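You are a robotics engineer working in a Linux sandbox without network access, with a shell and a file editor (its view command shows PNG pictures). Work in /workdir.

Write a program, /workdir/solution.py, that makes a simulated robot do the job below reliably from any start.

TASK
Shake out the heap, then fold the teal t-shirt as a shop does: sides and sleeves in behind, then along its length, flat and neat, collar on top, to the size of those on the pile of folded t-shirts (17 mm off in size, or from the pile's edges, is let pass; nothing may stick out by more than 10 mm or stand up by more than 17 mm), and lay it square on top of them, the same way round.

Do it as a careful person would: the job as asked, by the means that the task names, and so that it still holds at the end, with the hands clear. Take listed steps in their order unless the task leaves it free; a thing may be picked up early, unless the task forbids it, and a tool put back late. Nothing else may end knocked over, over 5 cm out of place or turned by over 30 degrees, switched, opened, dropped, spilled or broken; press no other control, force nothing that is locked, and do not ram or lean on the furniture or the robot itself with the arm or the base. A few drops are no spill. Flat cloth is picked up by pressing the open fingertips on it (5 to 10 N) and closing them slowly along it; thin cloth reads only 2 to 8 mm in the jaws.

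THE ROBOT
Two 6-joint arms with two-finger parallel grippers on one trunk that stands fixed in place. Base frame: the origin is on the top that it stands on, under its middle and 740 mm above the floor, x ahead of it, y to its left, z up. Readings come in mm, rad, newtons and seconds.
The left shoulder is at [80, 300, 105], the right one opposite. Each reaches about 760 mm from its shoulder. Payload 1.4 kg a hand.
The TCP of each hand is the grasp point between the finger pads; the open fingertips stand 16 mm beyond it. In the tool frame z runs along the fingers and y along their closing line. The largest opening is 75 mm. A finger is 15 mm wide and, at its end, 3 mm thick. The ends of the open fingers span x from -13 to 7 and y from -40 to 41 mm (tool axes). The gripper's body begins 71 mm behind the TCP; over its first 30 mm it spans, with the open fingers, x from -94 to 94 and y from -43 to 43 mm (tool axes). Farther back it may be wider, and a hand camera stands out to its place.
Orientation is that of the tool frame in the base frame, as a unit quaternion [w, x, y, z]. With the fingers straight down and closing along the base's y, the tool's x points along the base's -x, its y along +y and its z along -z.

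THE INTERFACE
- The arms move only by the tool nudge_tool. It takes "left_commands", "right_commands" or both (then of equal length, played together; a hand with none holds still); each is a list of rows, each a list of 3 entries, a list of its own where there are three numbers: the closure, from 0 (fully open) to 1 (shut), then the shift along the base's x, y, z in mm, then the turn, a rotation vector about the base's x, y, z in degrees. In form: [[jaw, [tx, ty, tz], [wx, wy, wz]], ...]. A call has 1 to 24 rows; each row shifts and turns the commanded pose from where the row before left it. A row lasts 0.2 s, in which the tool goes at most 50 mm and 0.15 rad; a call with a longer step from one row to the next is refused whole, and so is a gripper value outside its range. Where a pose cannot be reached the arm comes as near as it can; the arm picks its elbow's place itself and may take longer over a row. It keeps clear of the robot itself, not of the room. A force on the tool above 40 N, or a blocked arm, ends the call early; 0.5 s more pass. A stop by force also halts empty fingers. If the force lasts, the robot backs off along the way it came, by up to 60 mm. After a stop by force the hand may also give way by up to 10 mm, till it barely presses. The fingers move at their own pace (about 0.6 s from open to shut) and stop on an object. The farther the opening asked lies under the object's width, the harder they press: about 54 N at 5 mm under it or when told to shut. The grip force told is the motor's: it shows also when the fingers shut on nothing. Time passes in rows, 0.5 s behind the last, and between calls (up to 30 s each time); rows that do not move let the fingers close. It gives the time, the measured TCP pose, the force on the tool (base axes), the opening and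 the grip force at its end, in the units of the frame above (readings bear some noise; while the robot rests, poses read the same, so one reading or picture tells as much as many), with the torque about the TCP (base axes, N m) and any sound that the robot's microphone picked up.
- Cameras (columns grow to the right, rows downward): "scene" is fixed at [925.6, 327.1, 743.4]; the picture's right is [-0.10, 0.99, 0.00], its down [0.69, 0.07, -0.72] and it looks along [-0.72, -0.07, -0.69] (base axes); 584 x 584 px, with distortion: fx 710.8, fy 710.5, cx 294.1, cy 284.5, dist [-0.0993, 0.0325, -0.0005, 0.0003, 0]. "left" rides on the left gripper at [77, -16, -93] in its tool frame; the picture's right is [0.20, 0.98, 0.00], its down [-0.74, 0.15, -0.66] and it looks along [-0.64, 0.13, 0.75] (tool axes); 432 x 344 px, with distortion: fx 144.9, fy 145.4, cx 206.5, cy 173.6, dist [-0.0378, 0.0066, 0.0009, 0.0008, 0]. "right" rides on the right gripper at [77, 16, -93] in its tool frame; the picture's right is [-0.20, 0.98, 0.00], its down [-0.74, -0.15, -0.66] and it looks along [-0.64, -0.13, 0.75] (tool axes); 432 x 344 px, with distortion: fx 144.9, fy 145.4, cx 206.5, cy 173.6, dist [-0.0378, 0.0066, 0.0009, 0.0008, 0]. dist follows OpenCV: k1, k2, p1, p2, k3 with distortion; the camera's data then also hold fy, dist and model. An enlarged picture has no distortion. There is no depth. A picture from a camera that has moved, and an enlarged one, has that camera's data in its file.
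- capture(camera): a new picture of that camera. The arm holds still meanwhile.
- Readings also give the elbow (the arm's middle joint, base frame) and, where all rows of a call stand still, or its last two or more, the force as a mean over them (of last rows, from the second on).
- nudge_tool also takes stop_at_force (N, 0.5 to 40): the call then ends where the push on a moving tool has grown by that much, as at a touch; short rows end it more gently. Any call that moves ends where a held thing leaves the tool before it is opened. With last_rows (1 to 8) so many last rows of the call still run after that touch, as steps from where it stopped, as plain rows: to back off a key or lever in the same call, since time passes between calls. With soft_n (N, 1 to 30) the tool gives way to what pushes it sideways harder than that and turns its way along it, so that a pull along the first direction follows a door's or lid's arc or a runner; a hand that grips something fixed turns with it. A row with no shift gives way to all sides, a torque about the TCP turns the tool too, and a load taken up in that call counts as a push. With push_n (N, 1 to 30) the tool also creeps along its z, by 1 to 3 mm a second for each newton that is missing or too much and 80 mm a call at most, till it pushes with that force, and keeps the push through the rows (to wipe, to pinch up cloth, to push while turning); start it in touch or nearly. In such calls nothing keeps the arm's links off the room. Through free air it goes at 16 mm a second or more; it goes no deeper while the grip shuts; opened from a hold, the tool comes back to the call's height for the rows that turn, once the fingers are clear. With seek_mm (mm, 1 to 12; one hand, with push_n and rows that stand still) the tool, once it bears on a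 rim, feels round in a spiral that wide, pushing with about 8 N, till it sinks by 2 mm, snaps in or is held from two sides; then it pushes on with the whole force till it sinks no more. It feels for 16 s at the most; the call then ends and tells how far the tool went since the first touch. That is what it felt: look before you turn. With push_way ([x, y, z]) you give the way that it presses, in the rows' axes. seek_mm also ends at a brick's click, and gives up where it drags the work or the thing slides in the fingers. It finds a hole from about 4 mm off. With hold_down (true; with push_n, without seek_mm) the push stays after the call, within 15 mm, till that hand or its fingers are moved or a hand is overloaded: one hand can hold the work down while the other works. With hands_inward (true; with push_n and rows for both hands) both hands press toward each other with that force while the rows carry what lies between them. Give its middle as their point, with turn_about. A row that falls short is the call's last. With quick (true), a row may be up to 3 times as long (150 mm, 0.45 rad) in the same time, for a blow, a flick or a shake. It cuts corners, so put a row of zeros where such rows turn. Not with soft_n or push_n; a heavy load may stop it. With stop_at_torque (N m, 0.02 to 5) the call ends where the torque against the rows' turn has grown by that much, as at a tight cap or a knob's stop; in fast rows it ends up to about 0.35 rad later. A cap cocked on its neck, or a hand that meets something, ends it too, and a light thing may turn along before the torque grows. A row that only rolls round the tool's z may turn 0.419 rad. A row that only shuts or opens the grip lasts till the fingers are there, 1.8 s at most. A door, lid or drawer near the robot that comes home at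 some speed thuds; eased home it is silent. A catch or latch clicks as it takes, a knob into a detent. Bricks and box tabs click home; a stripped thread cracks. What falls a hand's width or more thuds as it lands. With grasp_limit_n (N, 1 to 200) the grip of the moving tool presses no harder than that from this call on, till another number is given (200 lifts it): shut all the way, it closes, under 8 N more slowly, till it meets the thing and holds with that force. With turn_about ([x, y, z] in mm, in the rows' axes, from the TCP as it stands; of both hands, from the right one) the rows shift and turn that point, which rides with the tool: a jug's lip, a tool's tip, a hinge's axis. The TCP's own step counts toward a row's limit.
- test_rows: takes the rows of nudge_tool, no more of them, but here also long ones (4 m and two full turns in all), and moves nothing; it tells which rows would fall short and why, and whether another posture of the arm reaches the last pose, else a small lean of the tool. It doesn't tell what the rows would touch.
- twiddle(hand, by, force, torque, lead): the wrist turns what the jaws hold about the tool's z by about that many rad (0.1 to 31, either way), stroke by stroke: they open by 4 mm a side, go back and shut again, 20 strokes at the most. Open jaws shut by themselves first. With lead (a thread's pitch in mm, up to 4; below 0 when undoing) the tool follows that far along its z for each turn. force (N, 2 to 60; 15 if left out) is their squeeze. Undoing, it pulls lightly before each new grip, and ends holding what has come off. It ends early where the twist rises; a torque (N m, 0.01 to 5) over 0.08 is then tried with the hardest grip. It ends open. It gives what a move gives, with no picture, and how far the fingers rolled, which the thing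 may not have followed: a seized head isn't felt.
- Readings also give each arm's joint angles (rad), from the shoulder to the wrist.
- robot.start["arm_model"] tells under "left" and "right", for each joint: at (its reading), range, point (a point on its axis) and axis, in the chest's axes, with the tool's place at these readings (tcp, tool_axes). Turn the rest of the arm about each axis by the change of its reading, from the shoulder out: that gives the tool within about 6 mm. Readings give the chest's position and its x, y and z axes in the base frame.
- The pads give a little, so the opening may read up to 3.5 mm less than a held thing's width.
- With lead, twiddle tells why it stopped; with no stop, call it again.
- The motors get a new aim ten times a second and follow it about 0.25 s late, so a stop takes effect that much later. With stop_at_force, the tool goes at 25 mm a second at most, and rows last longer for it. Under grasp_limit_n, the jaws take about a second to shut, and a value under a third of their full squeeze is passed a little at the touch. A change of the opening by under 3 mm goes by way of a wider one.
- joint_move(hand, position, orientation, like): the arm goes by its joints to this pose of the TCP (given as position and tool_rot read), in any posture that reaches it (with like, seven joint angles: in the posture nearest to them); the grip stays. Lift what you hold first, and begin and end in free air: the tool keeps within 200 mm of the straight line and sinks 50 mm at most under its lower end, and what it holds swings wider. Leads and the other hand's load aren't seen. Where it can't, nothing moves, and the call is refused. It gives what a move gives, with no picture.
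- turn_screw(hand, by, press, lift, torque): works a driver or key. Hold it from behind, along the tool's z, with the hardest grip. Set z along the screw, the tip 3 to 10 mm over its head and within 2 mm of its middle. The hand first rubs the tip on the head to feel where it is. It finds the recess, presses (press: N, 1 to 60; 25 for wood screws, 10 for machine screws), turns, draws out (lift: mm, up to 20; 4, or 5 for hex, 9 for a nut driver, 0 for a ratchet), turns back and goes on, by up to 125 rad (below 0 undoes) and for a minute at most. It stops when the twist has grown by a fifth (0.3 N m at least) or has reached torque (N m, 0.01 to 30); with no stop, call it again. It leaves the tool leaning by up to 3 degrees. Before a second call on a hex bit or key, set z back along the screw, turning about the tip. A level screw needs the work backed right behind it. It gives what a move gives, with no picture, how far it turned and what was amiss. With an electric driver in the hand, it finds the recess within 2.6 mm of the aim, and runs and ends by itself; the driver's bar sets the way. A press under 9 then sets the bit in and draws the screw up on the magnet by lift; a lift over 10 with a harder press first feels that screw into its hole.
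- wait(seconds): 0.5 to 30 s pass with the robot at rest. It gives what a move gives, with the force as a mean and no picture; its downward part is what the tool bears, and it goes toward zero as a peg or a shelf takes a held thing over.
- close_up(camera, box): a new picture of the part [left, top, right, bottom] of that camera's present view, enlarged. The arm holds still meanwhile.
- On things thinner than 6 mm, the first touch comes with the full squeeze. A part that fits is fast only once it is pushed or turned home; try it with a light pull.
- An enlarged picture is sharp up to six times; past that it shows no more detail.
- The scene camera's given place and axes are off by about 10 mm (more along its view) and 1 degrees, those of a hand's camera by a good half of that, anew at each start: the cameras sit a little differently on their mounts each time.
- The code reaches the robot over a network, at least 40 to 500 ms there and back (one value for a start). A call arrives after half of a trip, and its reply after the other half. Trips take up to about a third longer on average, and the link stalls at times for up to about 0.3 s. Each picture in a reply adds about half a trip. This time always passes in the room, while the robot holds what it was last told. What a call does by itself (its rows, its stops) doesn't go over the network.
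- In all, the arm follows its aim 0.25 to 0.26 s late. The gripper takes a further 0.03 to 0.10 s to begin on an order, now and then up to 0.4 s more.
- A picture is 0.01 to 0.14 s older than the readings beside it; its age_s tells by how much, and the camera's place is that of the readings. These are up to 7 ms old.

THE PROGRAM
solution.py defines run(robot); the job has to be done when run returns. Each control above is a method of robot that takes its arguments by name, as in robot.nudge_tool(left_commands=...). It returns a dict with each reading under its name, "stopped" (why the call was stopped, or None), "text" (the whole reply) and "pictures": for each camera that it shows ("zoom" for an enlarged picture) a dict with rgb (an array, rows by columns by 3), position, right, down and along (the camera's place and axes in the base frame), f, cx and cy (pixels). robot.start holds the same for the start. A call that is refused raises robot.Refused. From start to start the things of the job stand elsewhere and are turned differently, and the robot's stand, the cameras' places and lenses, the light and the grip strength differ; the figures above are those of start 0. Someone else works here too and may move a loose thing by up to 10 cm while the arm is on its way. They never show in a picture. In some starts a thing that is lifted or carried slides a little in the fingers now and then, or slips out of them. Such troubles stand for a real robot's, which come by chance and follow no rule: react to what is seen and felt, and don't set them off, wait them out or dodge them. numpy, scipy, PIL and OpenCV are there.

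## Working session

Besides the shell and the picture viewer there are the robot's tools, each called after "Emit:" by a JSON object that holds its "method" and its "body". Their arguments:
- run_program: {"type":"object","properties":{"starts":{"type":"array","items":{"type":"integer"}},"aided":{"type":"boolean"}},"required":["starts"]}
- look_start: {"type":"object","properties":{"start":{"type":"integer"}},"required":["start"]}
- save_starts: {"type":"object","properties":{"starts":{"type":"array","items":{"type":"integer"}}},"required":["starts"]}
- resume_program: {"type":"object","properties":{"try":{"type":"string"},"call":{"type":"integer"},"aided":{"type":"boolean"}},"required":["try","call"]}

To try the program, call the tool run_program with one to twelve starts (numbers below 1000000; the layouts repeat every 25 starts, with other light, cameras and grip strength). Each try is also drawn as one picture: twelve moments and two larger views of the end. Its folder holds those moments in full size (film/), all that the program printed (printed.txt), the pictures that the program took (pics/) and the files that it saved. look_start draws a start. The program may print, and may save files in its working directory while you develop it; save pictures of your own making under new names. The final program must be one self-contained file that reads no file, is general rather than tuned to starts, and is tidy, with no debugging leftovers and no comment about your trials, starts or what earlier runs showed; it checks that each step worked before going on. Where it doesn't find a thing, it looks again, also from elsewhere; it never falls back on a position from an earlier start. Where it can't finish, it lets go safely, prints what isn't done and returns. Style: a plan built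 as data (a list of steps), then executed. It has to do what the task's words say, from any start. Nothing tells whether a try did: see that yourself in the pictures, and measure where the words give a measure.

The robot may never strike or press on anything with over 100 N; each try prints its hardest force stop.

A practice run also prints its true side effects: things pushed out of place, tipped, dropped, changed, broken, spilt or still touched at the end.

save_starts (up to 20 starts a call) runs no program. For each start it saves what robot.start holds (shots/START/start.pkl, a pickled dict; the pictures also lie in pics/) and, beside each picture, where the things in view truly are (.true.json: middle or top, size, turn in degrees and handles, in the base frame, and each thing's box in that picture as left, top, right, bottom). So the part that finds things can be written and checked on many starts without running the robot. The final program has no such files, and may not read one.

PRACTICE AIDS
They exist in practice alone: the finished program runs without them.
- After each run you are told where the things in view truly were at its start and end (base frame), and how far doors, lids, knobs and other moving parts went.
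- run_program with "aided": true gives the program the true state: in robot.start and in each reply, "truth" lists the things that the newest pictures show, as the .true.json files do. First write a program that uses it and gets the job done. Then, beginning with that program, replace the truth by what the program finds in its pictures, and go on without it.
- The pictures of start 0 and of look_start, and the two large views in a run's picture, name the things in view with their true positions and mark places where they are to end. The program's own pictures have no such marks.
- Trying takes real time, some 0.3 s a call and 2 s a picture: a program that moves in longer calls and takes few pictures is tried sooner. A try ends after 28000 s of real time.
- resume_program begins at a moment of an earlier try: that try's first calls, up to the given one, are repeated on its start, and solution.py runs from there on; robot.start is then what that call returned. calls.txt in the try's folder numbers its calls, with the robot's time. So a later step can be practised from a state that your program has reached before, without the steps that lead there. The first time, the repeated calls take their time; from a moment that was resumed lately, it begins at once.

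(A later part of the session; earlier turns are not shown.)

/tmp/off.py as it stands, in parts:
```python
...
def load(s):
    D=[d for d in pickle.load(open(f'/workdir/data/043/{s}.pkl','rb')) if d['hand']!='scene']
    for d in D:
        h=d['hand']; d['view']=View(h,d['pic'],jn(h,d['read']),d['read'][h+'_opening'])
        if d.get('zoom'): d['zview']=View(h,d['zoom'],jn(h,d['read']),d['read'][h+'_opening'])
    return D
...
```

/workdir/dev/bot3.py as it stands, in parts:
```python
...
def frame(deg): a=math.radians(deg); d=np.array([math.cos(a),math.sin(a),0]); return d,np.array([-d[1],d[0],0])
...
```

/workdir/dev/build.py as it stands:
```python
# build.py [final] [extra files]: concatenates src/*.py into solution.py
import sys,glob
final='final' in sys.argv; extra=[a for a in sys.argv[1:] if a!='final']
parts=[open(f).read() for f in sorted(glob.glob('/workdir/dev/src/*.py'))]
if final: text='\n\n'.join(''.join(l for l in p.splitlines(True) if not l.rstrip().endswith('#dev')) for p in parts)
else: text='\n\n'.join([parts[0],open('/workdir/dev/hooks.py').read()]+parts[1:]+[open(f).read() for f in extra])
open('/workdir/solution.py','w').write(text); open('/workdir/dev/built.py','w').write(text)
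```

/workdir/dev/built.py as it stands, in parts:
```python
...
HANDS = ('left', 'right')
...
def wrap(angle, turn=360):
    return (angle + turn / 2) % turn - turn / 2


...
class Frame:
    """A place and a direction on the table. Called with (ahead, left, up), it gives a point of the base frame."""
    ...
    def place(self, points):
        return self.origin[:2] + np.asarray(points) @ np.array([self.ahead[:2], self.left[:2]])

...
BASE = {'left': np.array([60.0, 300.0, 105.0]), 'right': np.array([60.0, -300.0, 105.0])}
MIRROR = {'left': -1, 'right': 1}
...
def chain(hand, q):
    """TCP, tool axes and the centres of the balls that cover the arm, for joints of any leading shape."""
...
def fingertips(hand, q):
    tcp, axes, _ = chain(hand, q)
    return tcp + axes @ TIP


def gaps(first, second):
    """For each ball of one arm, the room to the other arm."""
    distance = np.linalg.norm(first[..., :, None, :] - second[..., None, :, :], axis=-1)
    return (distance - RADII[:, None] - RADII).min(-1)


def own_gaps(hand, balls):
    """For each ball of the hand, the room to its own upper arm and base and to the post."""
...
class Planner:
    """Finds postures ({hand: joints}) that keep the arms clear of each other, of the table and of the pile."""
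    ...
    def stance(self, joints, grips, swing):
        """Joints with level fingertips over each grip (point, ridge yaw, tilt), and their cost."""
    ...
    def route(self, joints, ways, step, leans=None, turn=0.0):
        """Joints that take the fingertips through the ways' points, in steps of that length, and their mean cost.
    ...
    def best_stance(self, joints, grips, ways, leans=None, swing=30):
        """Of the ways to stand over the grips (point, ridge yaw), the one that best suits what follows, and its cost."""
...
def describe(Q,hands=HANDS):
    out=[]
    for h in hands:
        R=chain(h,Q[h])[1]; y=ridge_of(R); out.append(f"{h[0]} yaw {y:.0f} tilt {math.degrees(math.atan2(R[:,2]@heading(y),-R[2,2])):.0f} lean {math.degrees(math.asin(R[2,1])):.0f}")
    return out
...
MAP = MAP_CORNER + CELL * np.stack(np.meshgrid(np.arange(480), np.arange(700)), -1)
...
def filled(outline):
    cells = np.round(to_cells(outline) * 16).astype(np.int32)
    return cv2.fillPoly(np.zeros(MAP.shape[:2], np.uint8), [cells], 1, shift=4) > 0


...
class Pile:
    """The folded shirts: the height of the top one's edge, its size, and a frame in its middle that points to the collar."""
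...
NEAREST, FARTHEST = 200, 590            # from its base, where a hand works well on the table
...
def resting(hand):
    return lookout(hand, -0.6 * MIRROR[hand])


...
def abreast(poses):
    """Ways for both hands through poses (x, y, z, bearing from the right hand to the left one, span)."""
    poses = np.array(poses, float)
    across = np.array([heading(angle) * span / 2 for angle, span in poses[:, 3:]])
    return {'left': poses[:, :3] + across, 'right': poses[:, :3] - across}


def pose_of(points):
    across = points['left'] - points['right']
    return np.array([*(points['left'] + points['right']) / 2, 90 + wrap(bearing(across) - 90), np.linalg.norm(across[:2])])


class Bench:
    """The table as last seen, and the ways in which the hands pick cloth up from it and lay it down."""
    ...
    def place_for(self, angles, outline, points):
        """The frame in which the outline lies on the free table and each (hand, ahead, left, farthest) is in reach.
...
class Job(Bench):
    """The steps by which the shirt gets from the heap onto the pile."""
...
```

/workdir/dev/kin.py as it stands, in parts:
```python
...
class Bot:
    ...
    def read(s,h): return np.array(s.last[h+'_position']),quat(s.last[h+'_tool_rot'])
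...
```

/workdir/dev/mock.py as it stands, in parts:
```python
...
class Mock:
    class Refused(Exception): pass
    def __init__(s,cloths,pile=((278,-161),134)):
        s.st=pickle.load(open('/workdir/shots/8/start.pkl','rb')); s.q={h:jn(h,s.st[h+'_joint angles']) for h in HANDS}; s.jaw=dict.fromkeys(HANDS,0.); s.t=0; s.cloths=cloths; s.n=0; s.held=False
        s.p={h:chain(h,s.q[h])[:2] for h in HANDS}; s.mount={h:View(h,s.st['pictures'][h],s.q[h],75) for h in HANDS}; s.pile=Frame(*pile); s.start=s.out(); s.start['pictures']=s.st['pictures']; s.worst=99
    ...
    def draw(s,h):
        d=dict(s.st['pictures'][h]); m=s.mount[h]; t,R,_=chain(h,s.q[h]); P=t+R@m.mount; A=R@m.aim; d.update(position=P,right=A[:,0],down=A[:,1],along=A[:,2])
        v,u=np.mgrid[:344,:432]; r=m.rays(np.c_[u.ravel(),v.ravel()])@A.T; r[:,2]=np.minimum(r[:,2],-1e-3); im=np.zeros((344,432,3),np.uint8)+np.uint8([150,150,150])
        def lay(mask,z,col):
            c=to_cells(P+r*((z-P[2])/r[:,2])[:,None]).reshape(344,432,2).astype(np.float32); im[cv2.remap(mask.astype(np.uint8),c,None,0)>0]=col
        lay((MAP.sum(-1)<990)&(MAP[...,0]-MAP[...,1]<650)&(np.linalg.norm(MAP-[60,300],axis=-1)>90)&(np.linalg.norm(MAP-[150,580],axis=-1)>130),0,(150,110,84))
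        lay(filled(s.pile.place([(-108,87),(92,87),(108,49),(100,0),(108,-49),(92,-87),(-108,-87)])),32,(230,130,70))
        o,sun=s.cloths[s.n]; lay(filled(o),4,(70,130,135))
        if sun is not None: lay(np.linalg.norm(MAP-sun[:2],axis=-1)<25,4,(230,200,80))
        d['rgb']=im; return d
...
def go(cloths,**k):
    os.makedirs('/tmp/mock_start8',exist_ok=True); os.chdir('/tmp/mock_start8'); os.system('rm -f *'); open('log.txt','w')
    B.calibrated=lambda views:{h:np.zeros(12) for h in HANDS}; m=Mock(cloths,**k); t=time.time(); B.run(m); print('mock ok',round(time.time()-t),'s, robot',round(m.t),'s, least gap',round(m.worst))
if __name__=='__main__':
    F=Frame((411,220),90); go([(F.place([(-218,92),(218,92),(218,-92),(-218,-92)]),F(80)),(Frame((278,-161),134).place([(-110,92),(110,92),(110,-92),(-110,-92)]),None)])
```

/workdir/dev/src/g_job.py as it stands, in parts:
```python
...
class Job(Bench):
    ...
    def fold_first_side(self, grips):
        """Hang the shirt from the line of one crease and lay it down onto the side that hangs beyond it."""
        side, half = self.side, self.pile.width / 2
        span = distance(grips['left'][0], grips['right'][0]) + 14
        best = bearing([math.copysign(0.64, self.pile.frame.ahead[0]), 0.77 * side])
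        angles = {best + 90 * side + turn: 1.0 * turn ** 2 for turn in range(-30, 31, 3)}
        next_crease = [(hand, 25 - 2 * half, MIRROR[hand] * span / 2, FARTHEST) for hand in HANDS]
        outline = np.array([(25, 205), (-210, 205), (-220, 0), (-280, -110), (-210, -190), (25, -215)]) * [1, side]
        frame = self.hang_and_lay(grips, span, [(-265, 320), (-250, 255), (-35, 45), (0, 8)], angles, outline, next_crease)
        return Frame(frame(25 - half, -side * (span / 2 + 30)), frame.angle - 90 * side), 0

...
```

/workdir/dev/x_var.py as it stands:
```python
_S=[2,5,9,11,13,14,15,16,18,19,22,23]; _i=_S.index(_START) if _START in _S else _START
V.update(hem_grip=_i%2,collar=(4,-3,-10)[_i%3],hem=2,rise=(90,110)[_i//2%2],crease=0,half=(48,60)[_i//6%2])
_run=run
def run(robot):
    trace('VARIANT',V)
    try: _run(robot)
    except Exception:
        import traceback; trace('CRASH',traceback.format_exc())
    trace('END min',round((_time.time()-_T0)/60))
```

```bash
cd /workdir/dev; python - <<'E'
import re
s=open('mock.py').read()
s=s.replace("def __init__(s,cloths,pile=((278,-161),134)):","def __init__(s,cloths,pile=((278,-161),134),square=False):\n        s.square=square")
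s=s.replace("lay((MAP.sum(-1)<990)&(MAP[...,0]-MAP[...,1]<650)&(np.linalg.norm(MAP-[60,300],axis=-1)>90)&(np.linalg.norm(MAP-[150,580],axis=-1)>130),0,(150,110,84))",
 "lay(s.table,0,(150,110,84))")
s=s.replace("s.square=square","s.table=((MAP[...,0]<780)&(MAP[...,1]>-410)&(MAP[...,1]<410)&(np.linalg.norm(MAP-[690,-290],axis=-1)>70)&(np.linalg.norm(MAP-[700,-140],axis=-1)>70)) if square else (MAP.sum(-1)<990)&(MAP[...,0]-MAP[...,1]<650)&(np.linalg.norm(MAP-[60,300],axis=-1)>90)&(np.linalg.norm(MAP-[150,580],axis=-1)>130)")
s=s.replace("o,sun=s.cloths[s.n]; lay(filled(o),4,(70,130,135))\n        if sun is not None: lay(np.linalg.norm(MAP-sun[:2],axis=-1)<25,4,(230,200,80))",
"if s.shown!=s.n: s.now=s.cloths[s.n](); s.shown=s.n\n        o,sun,z=s.now; lay(filled(o),z,(70,130,135))\n        if sun is not None: lay(filled(sun),z,(230,215,170))")
s=s.replace("s.n=0; s.held=False","s.n=0; s.shown=-1; s.held=False")
s=s[:s.index("if __name__")]
s+='''
half=[(-430,0),(-430,155),(-195,152),(-215,200),(-110,235),(-38,124),(-25,98),(-11,70),(0,53),(-10,0)]; T=np.array(half+[(a,-b) for a,b in half[-2:0:-1]],float)
PR=np.array([(-205,50),(-105,50),(-105,-50),(-205,-50)],float)
def whole(pile,heap=(490,146),square=False):
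    L={}; pf=B.Bench.place_for
    def spy(self,*a): L['f']=pf(self,*a); L['job']=self; return L['f']
    B.Bench.place_for=spy; side=1 if pile[0][1]<0 else -1
    def st(F,poly,pr=None,z=4): return F.place(np.array(poly,float)),None if pr is None else F.place(pr),z
    def q(): f=L['f']; return st(Frame(f(25-430),f.angle+180),T,PR)
    def one():
        f=L['f']; h=T.copy(); h[:,1]=np.minimum(T[:,1]*side,92)*side; L['F']=Frame(f(25-90,-side*215),f.angle-90*side); return st(L['F'],h,PR)
    def two(): h=T.copy(); h[:,1]=np.clip(T[:,1],-92,92); return st(L['F'],h,PR)
    cl=[lambda:st(Frame(heap,0),[(-90,0),(0,110),(90,0),(0,-120)]),lambda:st(L['f'],[(15,20),(-350,80),(-480,0),(-350,-60),(15,-20)]),
        lambda:st(L['f'],[(15,240),(-60,235),(-90,155),(-330,155),(-330,-155),(-90,-155),(-60,-235),(15,-240)]),q,one,two,lambda:st(Frame(*pile),[(-110,92),(110,92),(110,-92),(-110,-92)],z=55)]
    go(cl,pile=pile,square=square); B.Bench.place_for=pf
if __name__=='__main__':
    P={'a':((278,-161),134),'b':((208,-90),138),'c':((244,-122),107),'d':((257,-171),152),'e':((230,-190),167),'s':((244,195),7)}[sys.argv[1]]
    whole(P,(163,-131) if sys.argv[1]=='s' else (490,146),sys.argv[1]=='s')
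'''
open('mock.py','w').write(s)
E
python build.py x_var.py; time python mock.py a; grep -v '^  [a-z_]*\.[a-z_]* t=' /tmp/mock_start8/log.txt | cut -c1-260
```

```text
string the heap out
shake it out by two corners
lay it flat from its hem
fold the first side in behind
fold the second side in behind
fold it along its length onto the pile
The teal shirt lies folded on the pile.
mock ok 40 s, robot 255 s, least gap 21
VARIANT {'hem_grip': 0, 'collar': 4, 'hem': 2, 'rise': 90, 'crease': 0, 'half': 48}
Tue Dec 22 16:06:01 2026 pile 278,-162,0 134 217 176 32
SEEN k002 area 20976 mid 490,142 print None 
OP string the heap out min 0
  place 420,430 80 cost 1
  stance 82 ['l yaw -32 tilt 30 lean -0']
SEEN k003 area 42536 mid 371,192 print None 
  hem? 135 -3,-15,-27,-39,-19,2,25,40,-35,-17,1,16,-8,0,8,8
  hem? 135 -3,-15,-27,-39,-19,2,25,40,-35,-17,1,16,-8,0,8,8
  hem? 135 -3,-15,-27,-39,-19,2,25,40,-35,-17,1,16,-8,0,8,8
  hem? 135 -3,-15,-27,-39,-19,2,25,40,-35,-17,1,16,-8,0,8,8
OP shake it out by two corners min 0
  place 230,270 150 cost 84
  stance 32 ['l yaw 78 tilt 30 lean 0', 'r yaw 78 tilt 21 lean 0']
SEEN k005 area 123472 mid 353,199 print None 
  hem? 156 0,-1,-1,1,1,2,1,1,2,1,2,1,1,0,0,1
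  flat? 346 -2,-6,1,0,-7,-1,15,28,24,13,2,2,1,1,2,0 False
  hem? 156 0,-1,-1,1,1,2,1,1,2,1,2,1,1,0,0,1
  flat? 346 -2,-6,1,0,-7,-1,15,28,24,13,2,2,1,1,2,0 False
  hem? 156 0,-1,-1,1,1,2,1,1,2,1,2,1,1,0,0,1
OP lay it flat from its hem min 0
  place 550,30 -30 cost 234
  stance 82 ['l yaw 60 tilt 30 lean 0', 'r yaw 60 tilt 21 lean 0']
SEEN k007 area 144664 mid 386,126 print 334,155 
  hem? 155 0,0,0,0,0,1,1,1,0,1,1,0,1,0,0,0
  flat? 431 3,2,-1,0,-1,1,-1,0,-2,-1,1,1,0,0,1,2 -157,-1
OP fold the first side in behind min 0
  place 320,10 220 cost 407
  stance 50 ['l yaw -30 tilt 30 lean 0', 'r yaw -30 tilt 30 lean -0']
SEEN k009 area 111376 mid 403,77 print 332,98 
  sides? 234,221 129 1,-1,-1,-1,-1,1,-1,1,0,-1,0,1,-1,0,-2,0,2 -432,-2 -157,2
OP fold the second side in behind min 1
  stance 64 ['l yaw -51 tilt 5 lean 0', 'r yaw 143 tilt -32 lean 0']
SEEN k011 area 77724 mid 372,48 print 332,97 
  sides? 233,219 129 -1,-2,-2,-2,-2,-1,-2,-3,-3,-2,-2,-5,-3,-2,-3,-3,-1,-1,-2,-2,-1,-1,1,-1,-1,-1,-1,1 -431,-2 -157,0
OP fold it along its length onto the pile min 1
  stance 152 ['l yaw 47 tilt -35 lean 0', 'r yaw 40 tilt 23 lean -0']
    ['l yaw 63 tilt -32 lean -3', 'r yaw 47 tilt 42 lean 35']
SEEN k015 area 39732 mid 278,-160 print None 
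RESULT back,right,front,left -1,5,2,3 pile 218 176 32
END min 1/workdir/dev/built.py:517: RuntimeWarning: overflow encountered in multiply
  return cv2.distanceTransform(mask.astype(np.uint8), cv2.DIST_L2, 5) * CELL

real	0m40.666s
user	0m48.589s
sys	0m0.739s
```

```bash
cd /workdir/dev; sed -i 's/return cv2.distanceTransform(mask.astype(np.uint8), cv2.DIST_L2, 5) \* CELL/return cv2.distanceTransform(mask.astype(np.uint8), cv2.DIST_L2, 5).clip(0, 1e4) * CELL/' src/c_eyes.py; python build.py x_var.py; for k in b c d e s; do echo == $k; python mock.py $k | tail -2; grep -v '^  [a-z_]*\.[a-z_]* t=\|hem?\|flat?\|SEEN\|VARI\|sides?' /tmp/mock_start8/log.txt | cut -c1-200; done
```

```text
== b
The teal shirt lies folded on the pile.
mock ok 40 s, robot 265 s, least gap 19
Tue Dec 22 16:06:54 2026 pile 208,-90,0 138 217 175 32
OP string the heap out min 0
  place 430,450 80 cost 3
  stance 81 ['l yaw -32 tilt 30 lean -0']
OP shake it out by two corners min 0
  place 220,280 155 cost 89
  stance 31 ['l yaw 81 tilt 30 lean 0', 'r yaw 81 tilt 21 lean 0']
OP lay it flat from its hem min 0
  place 590,50 -30 cost 273
  stance 76 ['l yaw 65 tilt 30 lean 0', 'r yaw 65 tilt 24 lean 0']
OP fold the first side in behind min 0
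  place 320,0 220 cost 335
  stance 51 ['l yaw -29 tilt 28 lean 0', 'r yaw 149 tilt -19 lean -0']
OP fold the second side in behind min 1
  stance 43 ['l yaw -51 tilt 5 lean 0', 'r yaw 140 tilt -32 lean 0']
OP fold it along its length onto the pile min 1
  stance 134 ['l yaw 47 tilt -35 lean 0', 'r yaw 40 tilt 23 lean -0']
    ['l yaw 65 tilt -30 lean 17', 'r yaw 48 tilt 34 lean 36']
RESULT back,right,front,left 1,5,2,3 pile 218 175 32
END min 1
== c
The teal shirt lies folded on the pile.
mock ok 39 s, robot 266 s, least gap 10
Tue Dec 22 16:07:35 2026 pile 244,-122,0 107 218 175 32
OP string the heap out min 0
  place 430,460 80 cost 6
  stance 80 ['l yaw -32 tilt 30 lean -0']
OP shake it out by two corners min 0
  place 230,270 150 cost 87
  stance 33 ['l yaw 80 tilt 30 lean 0', 'r yaw 80 tilt 21 lean 0']
OP lay it flat from its hem min 0
  place 570,60 -30 cost 263
  stance 82 ['l yaw 60 tilt 30 lean 0', 'r yaw 60 tilt 22 lean 0']
OP fold the first side in behind min 0
  place 320,30 214 cost 378
  stance 70 ['l yaw -30 tilt 5 lean 0', 'r yaw -30 tilt 30 lean 0']
OP fold the second side in behind min 1
  stance 100 ['l yaw -56 tilt 5 lean 0', 'r yaw 141 tilt -31 lean 0']
OP fold it along its length onto the pile min 1
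  stance 1015 ['l yaw -125 tilt 41 lean -1', 'r yaw 46 tilt 25 lean 0']
    ['l yaw -132 tilt 56 lean 4', 'r yaw 15 tilt 23 lean -21']
RESULT back,right,front,left 0,5,1,4 pile 218 175 32
END min 1
== d
The teal shirt lies folded on the pile.
mock ok 40 s, robot 249 s, least gap 23
Tue Dec 22 16:08:14 2026 pile 257,-171,0 152 219 176 32
OP string the heap out min 0
  place 460,400 70 cost 1
  stance 83 ['l yaw -32 tilt 30 lean -0']
OP shake it out by two corners min 0
  place 220,270 155 cost 88
  stance 28 ['l yaw 71 tilt 30 lean 0', 'r yaw 71 tilt 21 lean 0']
OP lay it flat from its hem min 0
  place 550,0 -30 cost 219
  stance 70 ['l yaw 65 tilt 30 lean 0', 'r yaw 65 tilt 26 lean 0']
OP fold the first side in behind min 0
  place 320,-10 223 cost 363
  stance 46 ['l yaw -30 tilt 30 lean 0', 'r yaw -30 tilt 30 lean -0']
OP fold the second side in behind min 1
  stance 32 ['l yaw -47 tilt 5 lean 0', 'r yaw 142 tilt -32 lean 0']
OP fold it along its length onto the pile min 1
  stance 100 ['l yaw 47 tilt -35 lean 0', 'r yaw 44 tilt 23 lean -0']
    ['l yaw 60 tilt -40 lean 5', 'r yaw 68 tilt 47 lean 31']
RESULT back,right,front,left 0,5,1,5 pile 220 176 32
END min 1
== e
The teal shirt lies folded on the pile.
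mock ok 46 s, robot 276 s, least gap 19
Tue Dec 22 16:08:54 2026 pile 230,-190,0 167 218 176 32
OP string the heap out min 0
  place 460,400 70 cost 1
  stance 83 ['l yaw -32 tilt 30 lean -0']
OP shake it out by two corners min 0
  place 220,270 155 cost 88
  stance 28 ['l yaw 71 tilt 30 lean 0', 'r yaw 71 tilt 21 lean 0']
OP lay it flat from its hem min 0
  place 550,0 -30 cost 219
  stance 66 ['l yaw 65 tilt 30 lean 0', 'r yaw 65 tilt 27 lean 0']
OP fold the first side in behind min 0
  place 310,-10 220 cost 301
  stance 46 ['l yaw -30 tilt 30 lean 0', 'r yaw -30 tilt 30 lean -0']
OP fold the second side in behind min 1
  stance 18 ['l yaw -51 tilt 5 lean -0', 'r yaw 135 tilt -31 lean 0']
OP fold it along its length onto the pile min 1
  stance 1063 ['l yaw 44 tilt -34 lean 0', 'r yaw 38 tilt 25 lean -0']
    ['l yaw 46 tilt -43 lean -2', 'r yaw 66 tilt 38 lean 31']
TROUBLE the shirt is not in sight
RESULT back,right,front,left 1,-20,5,2 pile 218 176 32
END min 1
== s
The teal shirt lies folded on the pile.
mock ok 43 s, robot 296 s, least gap 1
Tue Dec 22 16:09:41 2026 pile 244,195,0 7 218 175 32
OP string the heap out min 0
  place 550,350 70 cost 37
  stance 79 ['l yaw -80 tilt 30 lean -0']
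OP shake it out by two corners min 0
  place 210,-190 200 cost 118
  stance 44 ['l yaw -110 tilt 0 lean 0', 'r yaw 69 tilt 5 lean -0']
OP lay it flat from its hem min 0
  place 550,30 30 cost 221
  stance 64 ['l yaw -70 tilt 25 lean -0', 'r yaw -70 tilt 30 lean -0']
OP fold the first side in behind min 0
  place 330,-210 -143 cost 116
  stance 111 ['r yaw 30 tilt 5 lean -0', 'l yaw -144 tilt -16 lean -0']
OP fold the second side in behind min 1
  stance 1 ['r yaw -53 tilt 30 lean -0', 'l yaw -53 tilt 5 lean -0']
OP fold it along its length onto the pile min 1
  stance 1985 ['l yaw -165 tilt -6 lean 7', 'r yaw 39 tilt 59 lean -0']
    ['l yaw -79 tilt 8 lean -25', 'r yaw 120 tilt 55 lean -46']
TROUBLE the shirt is not in sight
RESULT back,right,front,left 3,-11,7,19 pile 219 175 32
END min 1
```

```bash
cd /workdir; python - <<'E'
import json,glob
for s in range(25):
    f=glob.glob(f'shots/{s}/pics/*scene*.true.json')
    if not f: print(s,'none'); continue
    t=json.load(open(f[0])); t=t if isinstance(t,list) else t.get('things',t)
    if s==0: print(json.dumps(t)[:2500])
    p=[x for x in t if 'orange' in x['name'] or 'pile' in x['name']]
    print(s,[(x['name'],x.get('middle') or x.get('top'),x.get('turn')) for x in p][:1])
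E
```

```text
[{"name": "teal t-shirt", "centre": [490.0, 146.0, 32.0], "corners": [[528.0, 45.0, 2.0], [510.0, 266.0, 4.0], [454.0, 253.0, 4.0], [440.0, 29.0, 8.0]], "top_z": 111.0, "own_corners": [[430.0, 198.0, 1.0], [488.0, 154.0, 1.0], [455.0, 42.0, 1.0], [505.0, 239.0, 1.0]], "lies_open": 0.2, "neck": [533.0, 71.0, 5.0], "box": [80, 396, 278, 534]}, {"name": "folded orange t-shirt", "centre": [248.0, -123.0, 31.0], "size": [189.0, 229.0, 21.0], "yaw": 37.0, "tilt": 0, "foot_top_z": [21.0, 42.0], "box": [-11, 234, 114, 355]}, {"name": "folded blue t-shirt", "centre": [244.0, -114.0, 10.0], "size": [189.0, 229.0, 21.0], "yaw": 34.0, "tilt": 0, "foot_top_z": [-2.0, 22.0], "box": [-11, 250, 118, 361]}, {"name": "lid", "centre": [212.0, 622.0, 126.0], "size": [115.0, 115.0, 27.0], "yaw": 45.0, "tilt": 0, "foot_top_z": [112.0, 140.0], "box": [529, 226, 599, 294]}, {"name": "pickle crock", "centre": [212.0, 622.0, 61.0], "size": [111.0, 111.0, 122.0], "yaw": 45.0, "tilt": 0, "foot_top_z": [0.0, 122.0], "box": [510, 259, 599, 355]}, {"name": "stone mortar", "centre": [99.0, 523.0, 45.0], "size": [130.0, 127.0, 90.0], "yaw": 45.0, "tilt": 0, "foot_top_z": [0.0, 90.0], "box": [437, 195, 529, 286]}]
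0 [('folded orange t-shirt', None, None)]
1 [('folded orange t-shirt', None, None)]
2 [('folded orange t-shirt', None, None)]
3 [('folded orange t-shirt', None, None)]
4 [('folded orange t-shirt', None, None)]
5 [('folded orange t-shirt', None, None)]
6 [('folded orange t-shirt', None, None)]
7 [('folded orange t-shirt', None, None)]
8 [('folded orange t-shirt', None, None)]
9 [('folded orange t-shirt', None, None)]
10 [('folded orange t-shirt', None, None)]
11 [('folded orange t-shirt', None, None)]
12 [('folded orange t-shirt', None, None)]
13 [('folded orange t-shirt', None, None)]
14 [('folded orange t-shirt', None, None)]
15 [('folded orange t-shirt', None, None)]
16 [('folded orange t-shirt', None, None)]
17 [('folded orange t-shirt', None, None)]
18 [('folded orange t-shirt', None, None)]
19 [('folded orange t-shirt', None, None)]
20 [('folded orange t-shirt', None, None)]
21 [('folded orange t-shirt', None, None)]
22 [('folded orange t-shirt', None, None)]
23 [('folded orange t-shirt', None, None)]
24 [('folded orange t-shirt', None, None)]
```

```bash
cd /workdir; python - <<'E'
import json,glob,pickle
R={}
for s in range(25):
    f=glob.glob(f'shots/{s}/pics/*scene*.true.json')
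    t=json.load(open(f[0]))
    p=[x for x in t if 'orange' in x['name']][0]; h=[x for x in t if 'teal' in x['name']][0]
    R[s]=(p['centre'][:2],p['yaw']+90,h['centre'][:2]); print(s,R[s],h['top_z'])
pickle.dump(R,open('/workdir/data/layouts.pkl','wb'))
E
```

```text
Traceback (most recent call last):
  File "<stdin>", line 6, in <module>
TypeError: string indices must be integers, not 'str'
```

```bash
cd /workdir; python - <<'E'
import json,glob,pickle
R={}
for s in range(25):
    f=glob.glob(f'shots/{s}/pics/*scene*.true.json')
    t=json.load(open(f[0])); t=t if isinstance(t,list) else t['things']
    p=[x for x in t if 'orange' in x['name']][0]; h=[x for x in t if 'teal' in x['name']][0]
    R[s]=(p['centre'][:2],p['yaw']+90,h['centre'][:2]); print(s,R[s],h['top_z'])
pickle.dump(R,open('/workdir/data/layouts.pkl','wb'))
E
```

```text
0 ([248.0, -123.0], 127.0, [490.0, 146.0]) 111.0
1 ([254.0, -185.0], 125.0, [472.0, 137.0]) 111.0
2 ([259.0, -157.0], 113.0, [490.0, 146.0]) 111.0
3 ([255.0, -192.0], 132.0, [490.0, 146.0]) 111.0
4 ([257.0, -171.0], 150.0, [490.0, 146.0]) 111.0
5 ([270.0, -171.0], 146.0, [490.0, 146.0]) 111.0
6 ([267.0, -187.0], 140.0, [490.0, 146.0]) 111.0
7 ([211.0, -103.0], 147.0, [472.0, 137.0]) 111.0
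8 ([278.0, -161.0], 134.0, [490.0, 146.0]) 111.0
9 ([204.0, -88.0], 145.0, [490.0, 146.0]) 111.0
10 ([256.0, -133.0], 143.0, [490.0, 146.0]) 111.0
11 ([262.0, -156.0], 129.0, [472.0, 137.0]) 111.0
12 ([208.0, -90.0], 138.0, [490.0, 146.0]) 111.0
13 ([253.0, -120.0], 163.0, [472.0, 137.0]) 111.0
14 ([250.0, -169.0], 150.0, [490.0, 146.0]) 111.0
15 ([222.0, -110.0], 111.0, [490.0, 146.0]) 111.0
16 ([219.0, -107.0], 128.0, [490.0, 146.0]) 111.0
17 ([242.0, -122.0], 105.0, [490.0, 146.0]) 111.0
18 ([226.0, -106.0], 135.0, [490.0, 146.0]) 111.0
19 ([258.0, -188.0], 146.0, [490.0, 146.0]) 111.0
20 ([255.0, -186.0], 135.0, [472.0, 137.0]) 111.0
21 ([211.0, -88.0], 137.0, [472.0, 137.0]) 111.0
22 ([245.0, -135.0], 122.0, [490.0, 146.0]) 111.0
23 ([251.0, -115.0], 167.0, [472.0, 137.0]) 111.0
24 ([244.0, 195.0], 7.0, [163.0, -131.0]) 111.0
```

```bash
cd /workdir/dev; cat > /tmp/fin.py <<'E'
import sys,pickle; sys.path.insert(0,'/workdir/dev')
from built import *
import built as B
R=pickle.load(open('/workdir/data/layouts.pkl','rb'))
def mkpile(p,a):
    P=Pile.__new__(Pile); P.frame=Frame(p,a); P.length,P.width,P.height=217,175,32; return P
def final(pile,shirt,half=55,leans=(0,25,40),verbose=False):
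    pl=Planner(); pl.pile=pile
    way = 1 if shirt.ahead[0] < 0 else -1
    crease, top = - pile.length, pile.height + 20
    grips = {hand: (shirt(crease, way * MIRROR[hand] * half, 3), shirt.angle + 90) for hand in HANDS}
    first = pose_of({hand: grips[hand][0] for hand in HANDS}) + [0, 0, 0, 0, 4]
    line = first[3] + wrap(pile.frame.angle - shirt.angle)
    lay = [[*pile.frame(ahead - pile.length / 2, 0, top + up), line, first[4]] for ahead, up in ((243, 222), (233, 200), (68, 50), (24, 18))]
    lift = [first + [0, 0, 60, 0, 0], *np.linspace(first + [0, 0, top + 222, 0, 0], lay[0], 3)]
    leans=[l*way for l in leans]
    J={h:resting(h) for h in HANDS}
    post,cost=pl.best_stance(J,grips,abreast(lift+lay[1:]),[0]*4+leans,60)
    out=[cost]; q=post
    e=max(np.linalg.norm(fingertips(h,q[h])-grips[h][0]) for h in HANDS); g=gaps(*[chain(h,q[h])[2] for h in HANDS]).min(); out+=[('pinch',round(e),round(g),describe(q))]
    for nm,ways,step,ln in(('lift',abreast(lift),30,None),('lay',abreast(lay[1:]),25,leans)):
        st,c=pl.route(q,ways,step,ln); q=st[-1]
        g=min(gaps(*[chain(h,s[h])[2] for h in HANDS]).min() for s in st); og=min(own_gaps(h,chain(h,s[h])[2]).min() for s in st for h in HANDS)
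        e=max(np.linalg.norm(fingertips(h,q[h])-ways[h][-1]) for h in HANDS)
        out+=[(nm,round(c),'e',round(e),'gap',round(g),'own',round(og),describe(q))]
    return out
if __name__=='__main__':
    for s in range(25):
        p,a,_=R[s]; P=mkpile(p,a)
        sh=Frame((233,219),129) if s<24 else Frame((450,0),53)
        o=final(P,sh); print(s,p,a,round(o[0]),*o[1:],sep=' | ')
E
time python /tmp/fin.py | sed "s/'//g"
```

```text
0 | [248.0, -123.0] | 127.0 | 113 | (pinch, 0, 29, [l yaw 45 tilt -31 lean -0, r yaw 39 tilt 22 lean -0]) | (lift, 27, e, 0, gap, 30, own, 37, [l yaw 47 tilt -37 lean -23, r yaw 39 tilt 27 lean 19]) | (lay, 19, e, 0, gap, 38, own, 30, [l yaw 51 tilt -32 lean -2, r yaw 38 tilt 30 lean 34])
1 | [254.0, -185.0] | 125.0 | 112 | (pinch, 0, 30, [l yaw 45 tilt -30 lean -0, r yaw 38 tilt 23 lean -0]) | (lift, 26, e, 0, gap, 30, own, 83, [l yaw 43 tilt -35 lean -20, r yaw 36 tilt 32 lean 22]) | (lay, 66, e, 0, gap, 30, own, 26, [l yaw 51 tilt -35 lean -14, r yaw 33 tilt 28 lean 22])
2 | [259.0, -157.0] | 113.0 | 128 | (pinch, 0, 29, [l yaw 45 tilt -31 lean -0, r yaw 39 tilt 22 lean -0]) | (lift, 30, e, 0, gap, 30, own, 68, [l yaw 35 tilt -39 lean -32, r yaw 25 tilt 26 lean 20]) | (lay, 50, e, 0, gap, 27, own, 26, [l yaw 49 tilt -40 lean -13, r yaw 26 tilt 11 lean 12])
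3 | [255.0, -192.0] | 132.0 | 121 | (pinch, 0, 30, [l yaw 45 tilt -31 lean -0, r yaw 38 tilt 23 lean -0]) | (lift, 25, e, 0, gap, 30, own, 89, [l yaw 50 tilt -34 lean -15, r yaw 44 tilt 37 lean 20]) | (lay, 84, e, 0, gap, 29, own, 26, [l yaw 57 tilt -35 lean -9, r yaw 42 tilt 37 lean 27])
4 | [257.0, -171.0] | 150.0 | 138 | (pinch, 0, 29, [l yaw 45 tilt -31 lean -0, r yaw 39 tilt 22 lean -0]) | (lift, 54, e, 6, gap, 30, own, 59, [l yaw 56 tilt -35 lean -6, r yaw 67 tilt 40 lean 3]) | (lay, 68, e, 0, gap, 51, own, 34, [l yaw 61 tilt -39 lean 6, r yaw 68 tilt 46 lean 26])
5 | [270.0, -171.0] | 146.0 | 107 | (pinch, 0, 29, [l yaw 45 tilt -31 lean -0, r yaw 39 tilt 22 lean -0]) | (lift, 29, e, 2, gap, 30, own, 66, [l yaw 59 tilt -35 lean -7, r yaw 59 tilt 40 lean 8]) | (lay, 10, e, 0, gap, 61, own, 30, [l yaw 65 tilt -37 lean 4, r yaw 59 tilt 45 lean 32])
6 | [267.0, -187.0] | 140.0 | 108 | (pinch, 0, 29, [l yaw 45 tilt -31 lean -0, r yaw 39 tilt 22 lean -0]) | (lift, 29, e, 2, gap, 30, own, 68, [l yaw 57 tilt -34 lean -9, r yaw 57 tilt 40 lean 8]) | (lay, 18, e, 0, gap, 53, own, 30, [l yaw 63 tilt -36 lean -2, r yaw 57 tilt 46 lean 29])
7 | [211.0, -103.0] | 147.0 | 103 | (pinch, 0, 29, [l yaw 45 tilt -31 lean -0, r yaw 39 tilt 22 lean -0]) | (lift, 25, e, 0, gap, 30, own, 30, [l yaw 58 tilt -36 lean -9, r yaw 59 tilt 30 lean 23]) | (lay, 6, e, 0, gap, 48, own, 29, [l yaw 61 tilt -37 lean 17, r yaw 58 tilt 32 lean 33])
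8 | [278.0, -161.0] | 134.0 | 111 | (pinch, 0, 29, [l yaw 45 tilt -31 lean -0, r yaw 39 tilt 22 lean -0]) | (lift, 26, e, 0, gap, 30, own, 87, [l yaw 52 tilt -35 lean -16, r yaw 46 tilt 33 lean 17]) | (lay, 18, e, 0, gap, 54, own, 34, [l yaw 59 tilt -35 lean -6, r yaw 45 tilt 37 lean 34])
9 | [204.0, -88.0] | 145.0 | 103 | (pinch, 0, 29, [l yaw 45 tilt -31 lean -0, r yaw 39 tilt 22 lean -0]) | (lift, 28, e, 0, gap, 30, own, 28, [l yaw 60 tilt -35 lean -11, r yaw 59 tilt 35 lean 50]) | (lay, 7, e, 0, gap, 38, own, 29, [l yaw 63 tilt -35 lean 19, r yaw 57 tilt 27 lean 34])
10 | [256.0, -133.0] | 143.0 | 103 | (pinch, 0, 29, [l yaw 45 tilt -31 lean -0, r yaw 39 tilt 22 lean -0]) | (lift, 25, e, 0, gap, 30, own, 67, [l yaw 60 tilt -34 lean -9, r yaw 55 tilt 34 lean 17]) | (lay, 8, e, 0, gap, 56, own, 33, [l yaw 65 tilt -33 lean 10, r yaw 53 tilt 35 lean 27])
11 | [262.0, -156.0] | 129.0 | 113 | (pinch, 0, 29, [l yaw 45 tilt -31 lean -0, r yaw 39 tilt 22 lean -0]) | (lift, 26, e, 0, gap, 30, own, 70, [l yaw 48 tilt -36 lean -19, r yaw 41 tilt 30 lean 20]) | (lay, 22, e, 0, gap, 44, own, 29, [l yaw 54 tilt -34 lean -7, r yaw 40 tilt 33 lean 33])
12 | [208.0, -90.0] | 138.0 | 105 | (pinch, 0, 29, [l yaw 45 tilt -31 lean -0, r yaw 39 tilt 22 lean -0]) | (lift, 29, e, 0, gap, 30, own, 28, [l yaw 56 tilt -36 lean -16, r yaw 46 tilt 28 lean 54]) | (lay, 11, e, 0, gap, 30, own, 29, [l yaw 59 tilt -32 lean 14, r yaw 45 tilt 21 lean 34])
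13 | [253.0, -120.0] | 163.0 | 117 | (pinch, 0, 29, [l yaw 45 tilt -31 lean -0, r yaw 39 tilt 22 lean -0]) | (lift, 33, e, 1, gap, 30, own, 61, [l yaw 55 tilt -38 lean -4, r yaw 74 tilt 40 lean 1]) | (lay, 3, e, 0, gap, 71, own, 40, [l yaw 57 tilt -41 lean 9, r yaw 73 tilt 46 lean 34])
14 | [250.0, -169.0] | 150.0 | 144 | (pinch, 0, 29, [l yaw 45 tilt -31 lean -0, r yaw 39 tilt 22 lean -0]) | (lift, 55, e, 7, gap, 30, own, 59, [l yaw 55 tilt -36 lean -6, r yaw 69 tilt 40 lean 3]) | (lay, 81, e, 0, gap, 51, own, 32, [l yaw 60 tilt -39 lean 7, r yaw 70 tilt 47 lean 26])
15 | [222.0, -110.0] | 111.0 | 126 | (pinch, 0, 29, [l yaw 45 tilt -31 lean -0, r yaw 39 tilt 22 lean -0]) | (lift, 34, e, 0, gap, 30, own, 30, [l yaw 34 tilt -40 lean -36, r yaw 29 tilt 24 lean 27]) | (lay, 42, e, 0, gap, 29, own, 28, [l yaw 37 tilt -40 lean -10, r yaw 5 tilt 13 lean 7])
16 | [219.0, -107.0] | 128.0 | 115 | (pinch, 0, 29, [l yaw 45 tilt -31 lean -0, r yaw 39 tilt 22 lean -0]) | (lift, 28, e, 0, gap, 30, own, 29, [l yaw 47 tilt -37 lean -22, r yaw 36 tilt 21 lean 31]) | (lay, 21, e, 0, gap, 30, own, 28, [l yaw 53 tilt -39 lean 9, r yaw 29 tilt 11 lean 13])
17 | [242.0, -122.0] | 105.0 | 134 | (pinch, 0, 29, [l yaw 45 tilt -31 lean -0, r yaw 39 tilt 22 lean -0]) | (lift, 36, e, 0, gap, 30, own, 30, [l yaw 30 tilt -42 lean -41, r yaw 22 tilt 22 lean 25]) | (lay, 53, e, 1, gap, 29, own, 28, [l yaw 38 tilt -40 lean -14, r yaw 3 tilt 16 lean 3])
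18 | [226.0, -106.0] | 135.0 | 106 | (pinch, 0, 29, [l yaw 45 tilt -31 lean -0, r yaw 39 tilt 22 lean -0]) | (lift, 26, e, 0, gap, 30, own, 29, [l yaw 53 tilt -36 lean -17, r yaw 45 tilt 23 lean 27]) | (lay, 12, e, 0, gap, 34, own, 29, [l yaw 57 tilt -32 lean 8, r yaw 43 tilt 24 lean 33])
19 | [258.0, -188.0] | 146.0 | 169 | (pinch, 0, 29, [l yaw 45 tilt -31 lean -0, r yaw 39 tilt 22 lean -0]) | (lift, 71, e, 8, gap, 30, own, 57, [l yaw 56 tilt -35 lean -7, r yaw 65 tilt 40 lean 2]) | (lay, 146, e, 0, gap, 45, own, 31, [l yaw 62 tilt -38 lean 2, r yaw 66 tilt 46 lean 24])
20 | [255.0, -186.0] | 135.0 | 126 | (pinch, 0, 29, [l yaw 45 tilt -31 lean -0, r yaw 39 tilt 22 lean -0]) | (lift, 27, e, 0, gap, 30, own, 84, [l yaw 53 tilt -35 lean -12, r yaw 47 tilt 38 lean 19]) | (lay, 65, e, 0, gap, 31, own, 25, [l yaw 59 tilt -35 lean -4, r yaw 46 tilt 40 lean 31])
21 | [211.0, -88.0] | 137.0 | 105 | (pinch, 0, 29, [l yaw 45 tilt -31 lean -0, r yaw 39 tilt 22 lean -0]) | (lift, 30, e, 0, gap, 30, own, 28, [l yaw 55 tilt -36 lean -17, r yaw 43 tilt 24 lean 52]) | (lay, 11, e, 0, gap, 30, own, 29, [l yaw 59 tilt -32 lean 13, r yaw 43 tilt 20 lean 35])
22 | [245.0, -135.0] | 122.0 | 117 | (pinch, 0, 29, [l yaw 45 tilt -31 lean -0, r yaw 39 tilt 22 lean -0]) | (lift, 28, e, 0, gap, 30, own, 41, [l yaw 42 tilt -37 lean -25, r yaw 34 tilt 27 lean 20]) | (lay, 31, e, 0, gap, 30, own, 28, [l yaw 48 tilt -33 lean -6, r yaw 33 tilt 19 lean 24])
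23 | [251.0, -115.0] | 167.0 | 124 | (pinch, 0, 29, [l yaw 45 tilt -31 lean -0, r yaw 39 tilt 22 lean -0]) | (lift, 40, e, 3, gap, 30, own, 58, [l yaw 54 tilt -39 lean -3, r yaw 77 tilt 40 lean -2]) | (lay, 4, e, 0, gap, 71, own, 42, [l yaw 55 tilt -42 lean 6, r yaw 75 tilt 45 lean 35])
24 | [244.0, 195.0] | 7.0 | 80 | (pinch, 0, 30, [l yaw -37 tilt 35 lean 0, r yaw -37 tilt -22 lean -0]) | (lift, 26, e, 0, gap, 30, own, 98, [l yaw -80 tilt 38 lean 24, r yaw -67 tilt -22 lean 35]) | (lay, 41, e, 1, gap, 42, own, 25, [l yaw -64 tilt 12 lean -29, r yaw -41 tilt -2 lean 51])
real	0m50.832s
user	0m50.645s
sys	0m0.056s
```

```bash
cd /workdir/dev; cat > /tmp/fin2.py <<'E'
import sys; sys.path.insert(0,'/tmp')
from fin import *
half=int(sys.argv[1])
for s in (17,15,2,22,9,19,14,23):
    p,a,_=R[s]; P=mkpile(p,a); row=[]
    for mid,ang in(((372,48),120),((372,48),125),((372,48),130),((372,48),135),((372,48),140),((385,70),124),((395,40),130)):
        sh=Frame(Frame(mid,ang)(215),ang); o=final(P,sh,half); row.append(f'{o[0]:5.0f}')
    print(half,s,a,*row,flush=True)
E
(python /tmp/fin2.py 48 > /tmp/o1 & OMP_NUM_THREADS=1 python /tmp/fin2.py 60 > /tmp/o2; wait); cat /tmp/o1 /tmp/o2
```

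```text
48 17 105.0   452   282   191   138   132   543   288
48 15 111.0   446   274   183   128   122   538   281
48 2 113.0   310   275   204   132   158   273   287
48 22 122.0   441   262   173   125   120   531   276
48 9 145.0   429   252   158   101    96   518   258
48 19 146.0   278   277   189   131   125   252   286
48 14 150.0   440   273   176   115   109   332   283
48 23 167.0   481   293   185   118   109   568   294
60 17 105.0   249   150   103    64    83   255   162
60 15 111.0   244   145    97    58    76   249   157
60 2 113.0   170   150   113    65    77   206   169
60 22 122.0   246   146    92    51    66   251   154
60 9 145.0   227   124    76    34    53   232   137
60 19 146.0   274   222   172   131   151   281   240
60 14 150.0   300   192   141    99   118   269   213
60 23 167.0   272   161    97    49    67   265   163
```

```bash
cd /workdir/dev; cat > /tmp/fin3.py <<'E'
import sys; sys.path.insert(0,'/tmp')
from fin import *
half=int(sys.argv[1]); pl=Planner(); pl.pile=mkpile((248,-123),127); J={h:resting(h) for h in HANDS}
for ang in (120,130,140,150):
  print('angle',ang,'half',half)
  for y in (120,80,40,0):
    row=[]
    for x in (340,370,400,430,460):
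        sh=Frame((x,y),ang); g={h:(sh(0,MIRROR[h]*half,3),ang-90,t) for h,t in zip(HANDS,(-15,30))}
        row.append(f'{pl.stance(J,g,60)[1]:6.0f}')
    print(y,*row)
E
(OMP_NUM_THREADS=1 python /tmp/fin3.py 48 > /tmp/o1 & OMP_NUM_THREADS=1 python /tmp/fin3.py 60 > /tmp/o2; wait); paste /tmp/o1 /tmp/o2
```

```text
angle 120 half 48	angle 120 half 60
120      3   1029    129    378    569	120      1    631     56   1210    401
80     42    239   1103   3186   1813	80      3    132    379    697   1115
40    159    366    670   2660   3906	40     44    183    428    785   1296
0    176   1685   2240   1173   4445	0     67    770    519   3148   2614
angle 130 half 48	angle 130 half 60
120      9    108    310    507    459	120      2     17    129    323    475
80     49    104    751   1375    837	80      5     17    121   1303    656
40     49     94    846   2538    911	40      5     19    129   1179   2735
0   1951     96   3571    539    958	0      5     27    158    419   2752
angle 140 half 48	angle 140 half 60
120     49     49   1031    157    192	120      5      5      9     76    165
80     49     49   2267    164    327	80      5      5      5     71    242
40     49     49   2247    142    349	40      5      5      5     68    261
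0     49     49     52    139    352	0      5      5      6   2527    296
angle 150 half 48	angle 150 half 60
120   2959     49     43     11      5	120   1677      5      5      3      2
80   2599     49     49     43    144	80   1235      5      5      5     16
40     49     49     49   2643     63	40      5      5      5   2099     20
0     49     49     49   3123   2743	0      5      5      5      5     23
```

```bash
cd /workdir/dev; cat > /tmp/pl.py <<'E'
import sys,pickle,os; sys.path.insert(0,'/workdir/dev'); os.chdir('/tmp/mock_start8')
from built import *
import built as B
B.mark=lambda *a,**k:None
def job_of(s):
    d=pickle.load(open(f'/workdir/data/048/{s}/k001_survey.pkl','rb')); j=Job.__new__(Job); j.top=d['top']; P=Pile.__new__(Pile); P.__dict__.update(d['pile'])
    if not hasattr(P.frame,'ahead'): P.frame=Frame(*P.frame)
    j.pile=P; j.side=1; return j
if __name__=='__main__':
  for s in (2,5,9,11,13,14,15,16,18,19,22,23):
    j=job_of(s); side,half,span=1,j.pile.width/2,400; row=[]
    for best in (130,136,141):
        angles = {best + 90 * side + turn: 1.0 * turn ** 2 for turn in range(-30, 31, 3)}
        next_crease = [(hand, 25 - 2 * half, MIRROR[hand] * span / 2, FARTHEST) for hand in HANDS]
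        outline = np.array([(25, 205), (-210, 205), (-220, 0), (-280, -110), (-210, -190), (25, -215)]) * [1, side]
        ends = [(hand, ahead, MIRROR[hand] * span / 2, farthest) for hand in HANDS for ahead, farthest in ((0, 620), (-265, 670))]
        L=[]; B.trace=lambda *a:L.append(a); f=j.place_for(angles,outline,ends+next_crease)
        mid=f(25-half); row.append(f'{f.angle-90} mid {mid[:2].round()} cost {L[0][-1]} reach '+str([int(np.linalg.norm((f(a,l)-BASE[h])[:2])) for h,a,l,_ in ends+next_crease]))
    print(s,*row,sep=' | ')
E
python /tmp/pl.py
```

```text
2 | 127 mid [369.  37.] cost 338 reach [197, 351, 405, 663, 262, 548] | 130 mid [367.  40.] cost 374 reach [197, 335, 415, 671, 250, 557] | 135 mid [354.  34.] cost 413 reach [200, 296, 418, 669, 222, 557]
5 | 133 mid [365.  22.] cost 389 reach [213, 317, 418, 668, 242, 556] | 136 mid [363.  14.] cost 379 reach [223, 300, 424, 670, 234, 559] | 138 mid [361.  16.] cost 396 reach [225, 288, 430, 674, 227, 563]
9 | 130 mid [366.  39.] cost 426 reach [197, 335, 415, 671, 248, 554] | 133 mid [354.  41.] cost 454 reach [191, 308, 415, 669, 226, 554] | 135 mid [353.  43.] cost 510 reach [192, 297, 422, 674, 218, 559]
11 | 130 mid [366.  39.] cost 351 reach [197, 335, 415, 671, 249, 555] | 133 mid [364.  31.] cost 374 reach [205, 317, 421, 673, 239, 559] | 135 mid [363.  23.] cost 429 reach [214, 306, 424, 673, 234, 559]
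13 | 133 mid [365.  22.] cost 457 reach [213, 317, 418, 668, 242, 556] | 133 mid [365.  22.] cost 457 reach [213, 317, 418, 668, 242, 556] | 135 mid [363.  23.] cost 479 reach [214, 306, 424, 673, 235, 561]
14 | 130 mid [376.  19.] cost 358 reach [218, 344, 418, 670, 263, 556] | 133 mid [364.  21.] cost 383 reach [213, 317, 418, 668, 242, 554] | 138 mid [351.  25.] cost 414 reach [211, 278, 424, 670, 213, 557]
15 | 130 mid [368.  40.] cost 356 reach [197, 335, 415, 671, 251, 559] | 130 mid [368.  40.] cost 392 reach [197, 335, 415, 671, 251, 559] | 132 mid [366.  32.] cost 456 reach [204, 323, 418, 671, 245, 560]
16 | 130 mid [366.  29.] cost 333 reach [204, 334, 411, 666, 251, 550] | 133 mid [364.  21.] cost 361 reach [213, 317, 418, 668, 241, 554] | 132 mid [365.  30.] cost 417 reach [204, 323, 418, 671, 242, 555]
18 | 130 mid [367.  39.] cost 354 reach [197, 335, 415, 671, 249, 556] | 130 mid [367.  39.] cost 390 reach [197, 335, 415, 671, 249, 556] | 132 mid [366.  31.] cost 455 reach [204, 323, 418, 671, 244, 557]
19 | 133 mid [365.  22.] cost 367 reach [213, 317, 418, 668, 243, 557] | 136 mid [363.  15.] cost 343 reach [223, 300, 424, 670, 235, 560] | 141 mid [349.   8.] cost 361 reach [234, 261, 427, 665, 212, 558]
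22 | 130 mid [367.  40.] cost 338 reach [197, 335, 415, 671, 250, 557] | 133 mid [365.  22.] cost 373 reach [213, 317, 418, 668, 242, 556] | 135 mid [363.  23.] cost 420 reach [214, 306, 424, 673, 235, 561]
23 | 130 mid [367.  39.] cost 597 reach [197, 335, 415, 671, 249, 556] | 133 mid [365.  32.] cost 607 reach [205, 317, 421, 673, 239, 559] | 135 mid [363.  33.] cost 668 reach [206, 306, 428, 677, 231, 564]
```

```bash
cd /workdir/dev; sed -i 's/best = bearing(\[math.copysign(0.64, self.pile.frame.ahead\[0\]), 0.77 \* side\])/best = bearing([math.copysign(1, self.pile.frame.ahead[0]), side])/' src/g_job.py; grep -n "best = " src/g_job.py; python build.py x_var.py; python mock.py c | tail -2; grep 'stance\|place' /tmp/mock_start8/log.txt
```

```text
189:        best = bearing([math.copysign(1, self.pile.frame.ahead[0]), side])
The teal shirt lies folded on the pile.
mock ok 41 s, robot 262 s, least gap 17
  place 430,460 80 cost 6
  stance 80 ['l yaw -32 tilt 30 lean -0']
  place 230,270 150 cost 87
  stance 33 ['l yaw 80 tilt 30 lean 0', 'r yaw 80 tilt 21 lean 0']
  place 570,60 -30 cost 263
  stance 82 ['l yaw 60 tilt 30 lean 0', 'r yaw 60 tilt 22 lean 0']
  place 320,20 216 cost 456
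  stance 70 ['l yaw -30 tilt 5 lean 0', 'r yaw -30 tilt 30 lean 0']
  stance 76 ['l yaw -54 tilt 5 lean 0', 'r yaw 141 tilt -32 lean 0']
  stance 263 ['l yaw 48 tilt -34 lean 0', 'r yaw 37 tilt 23 lean -0']
```

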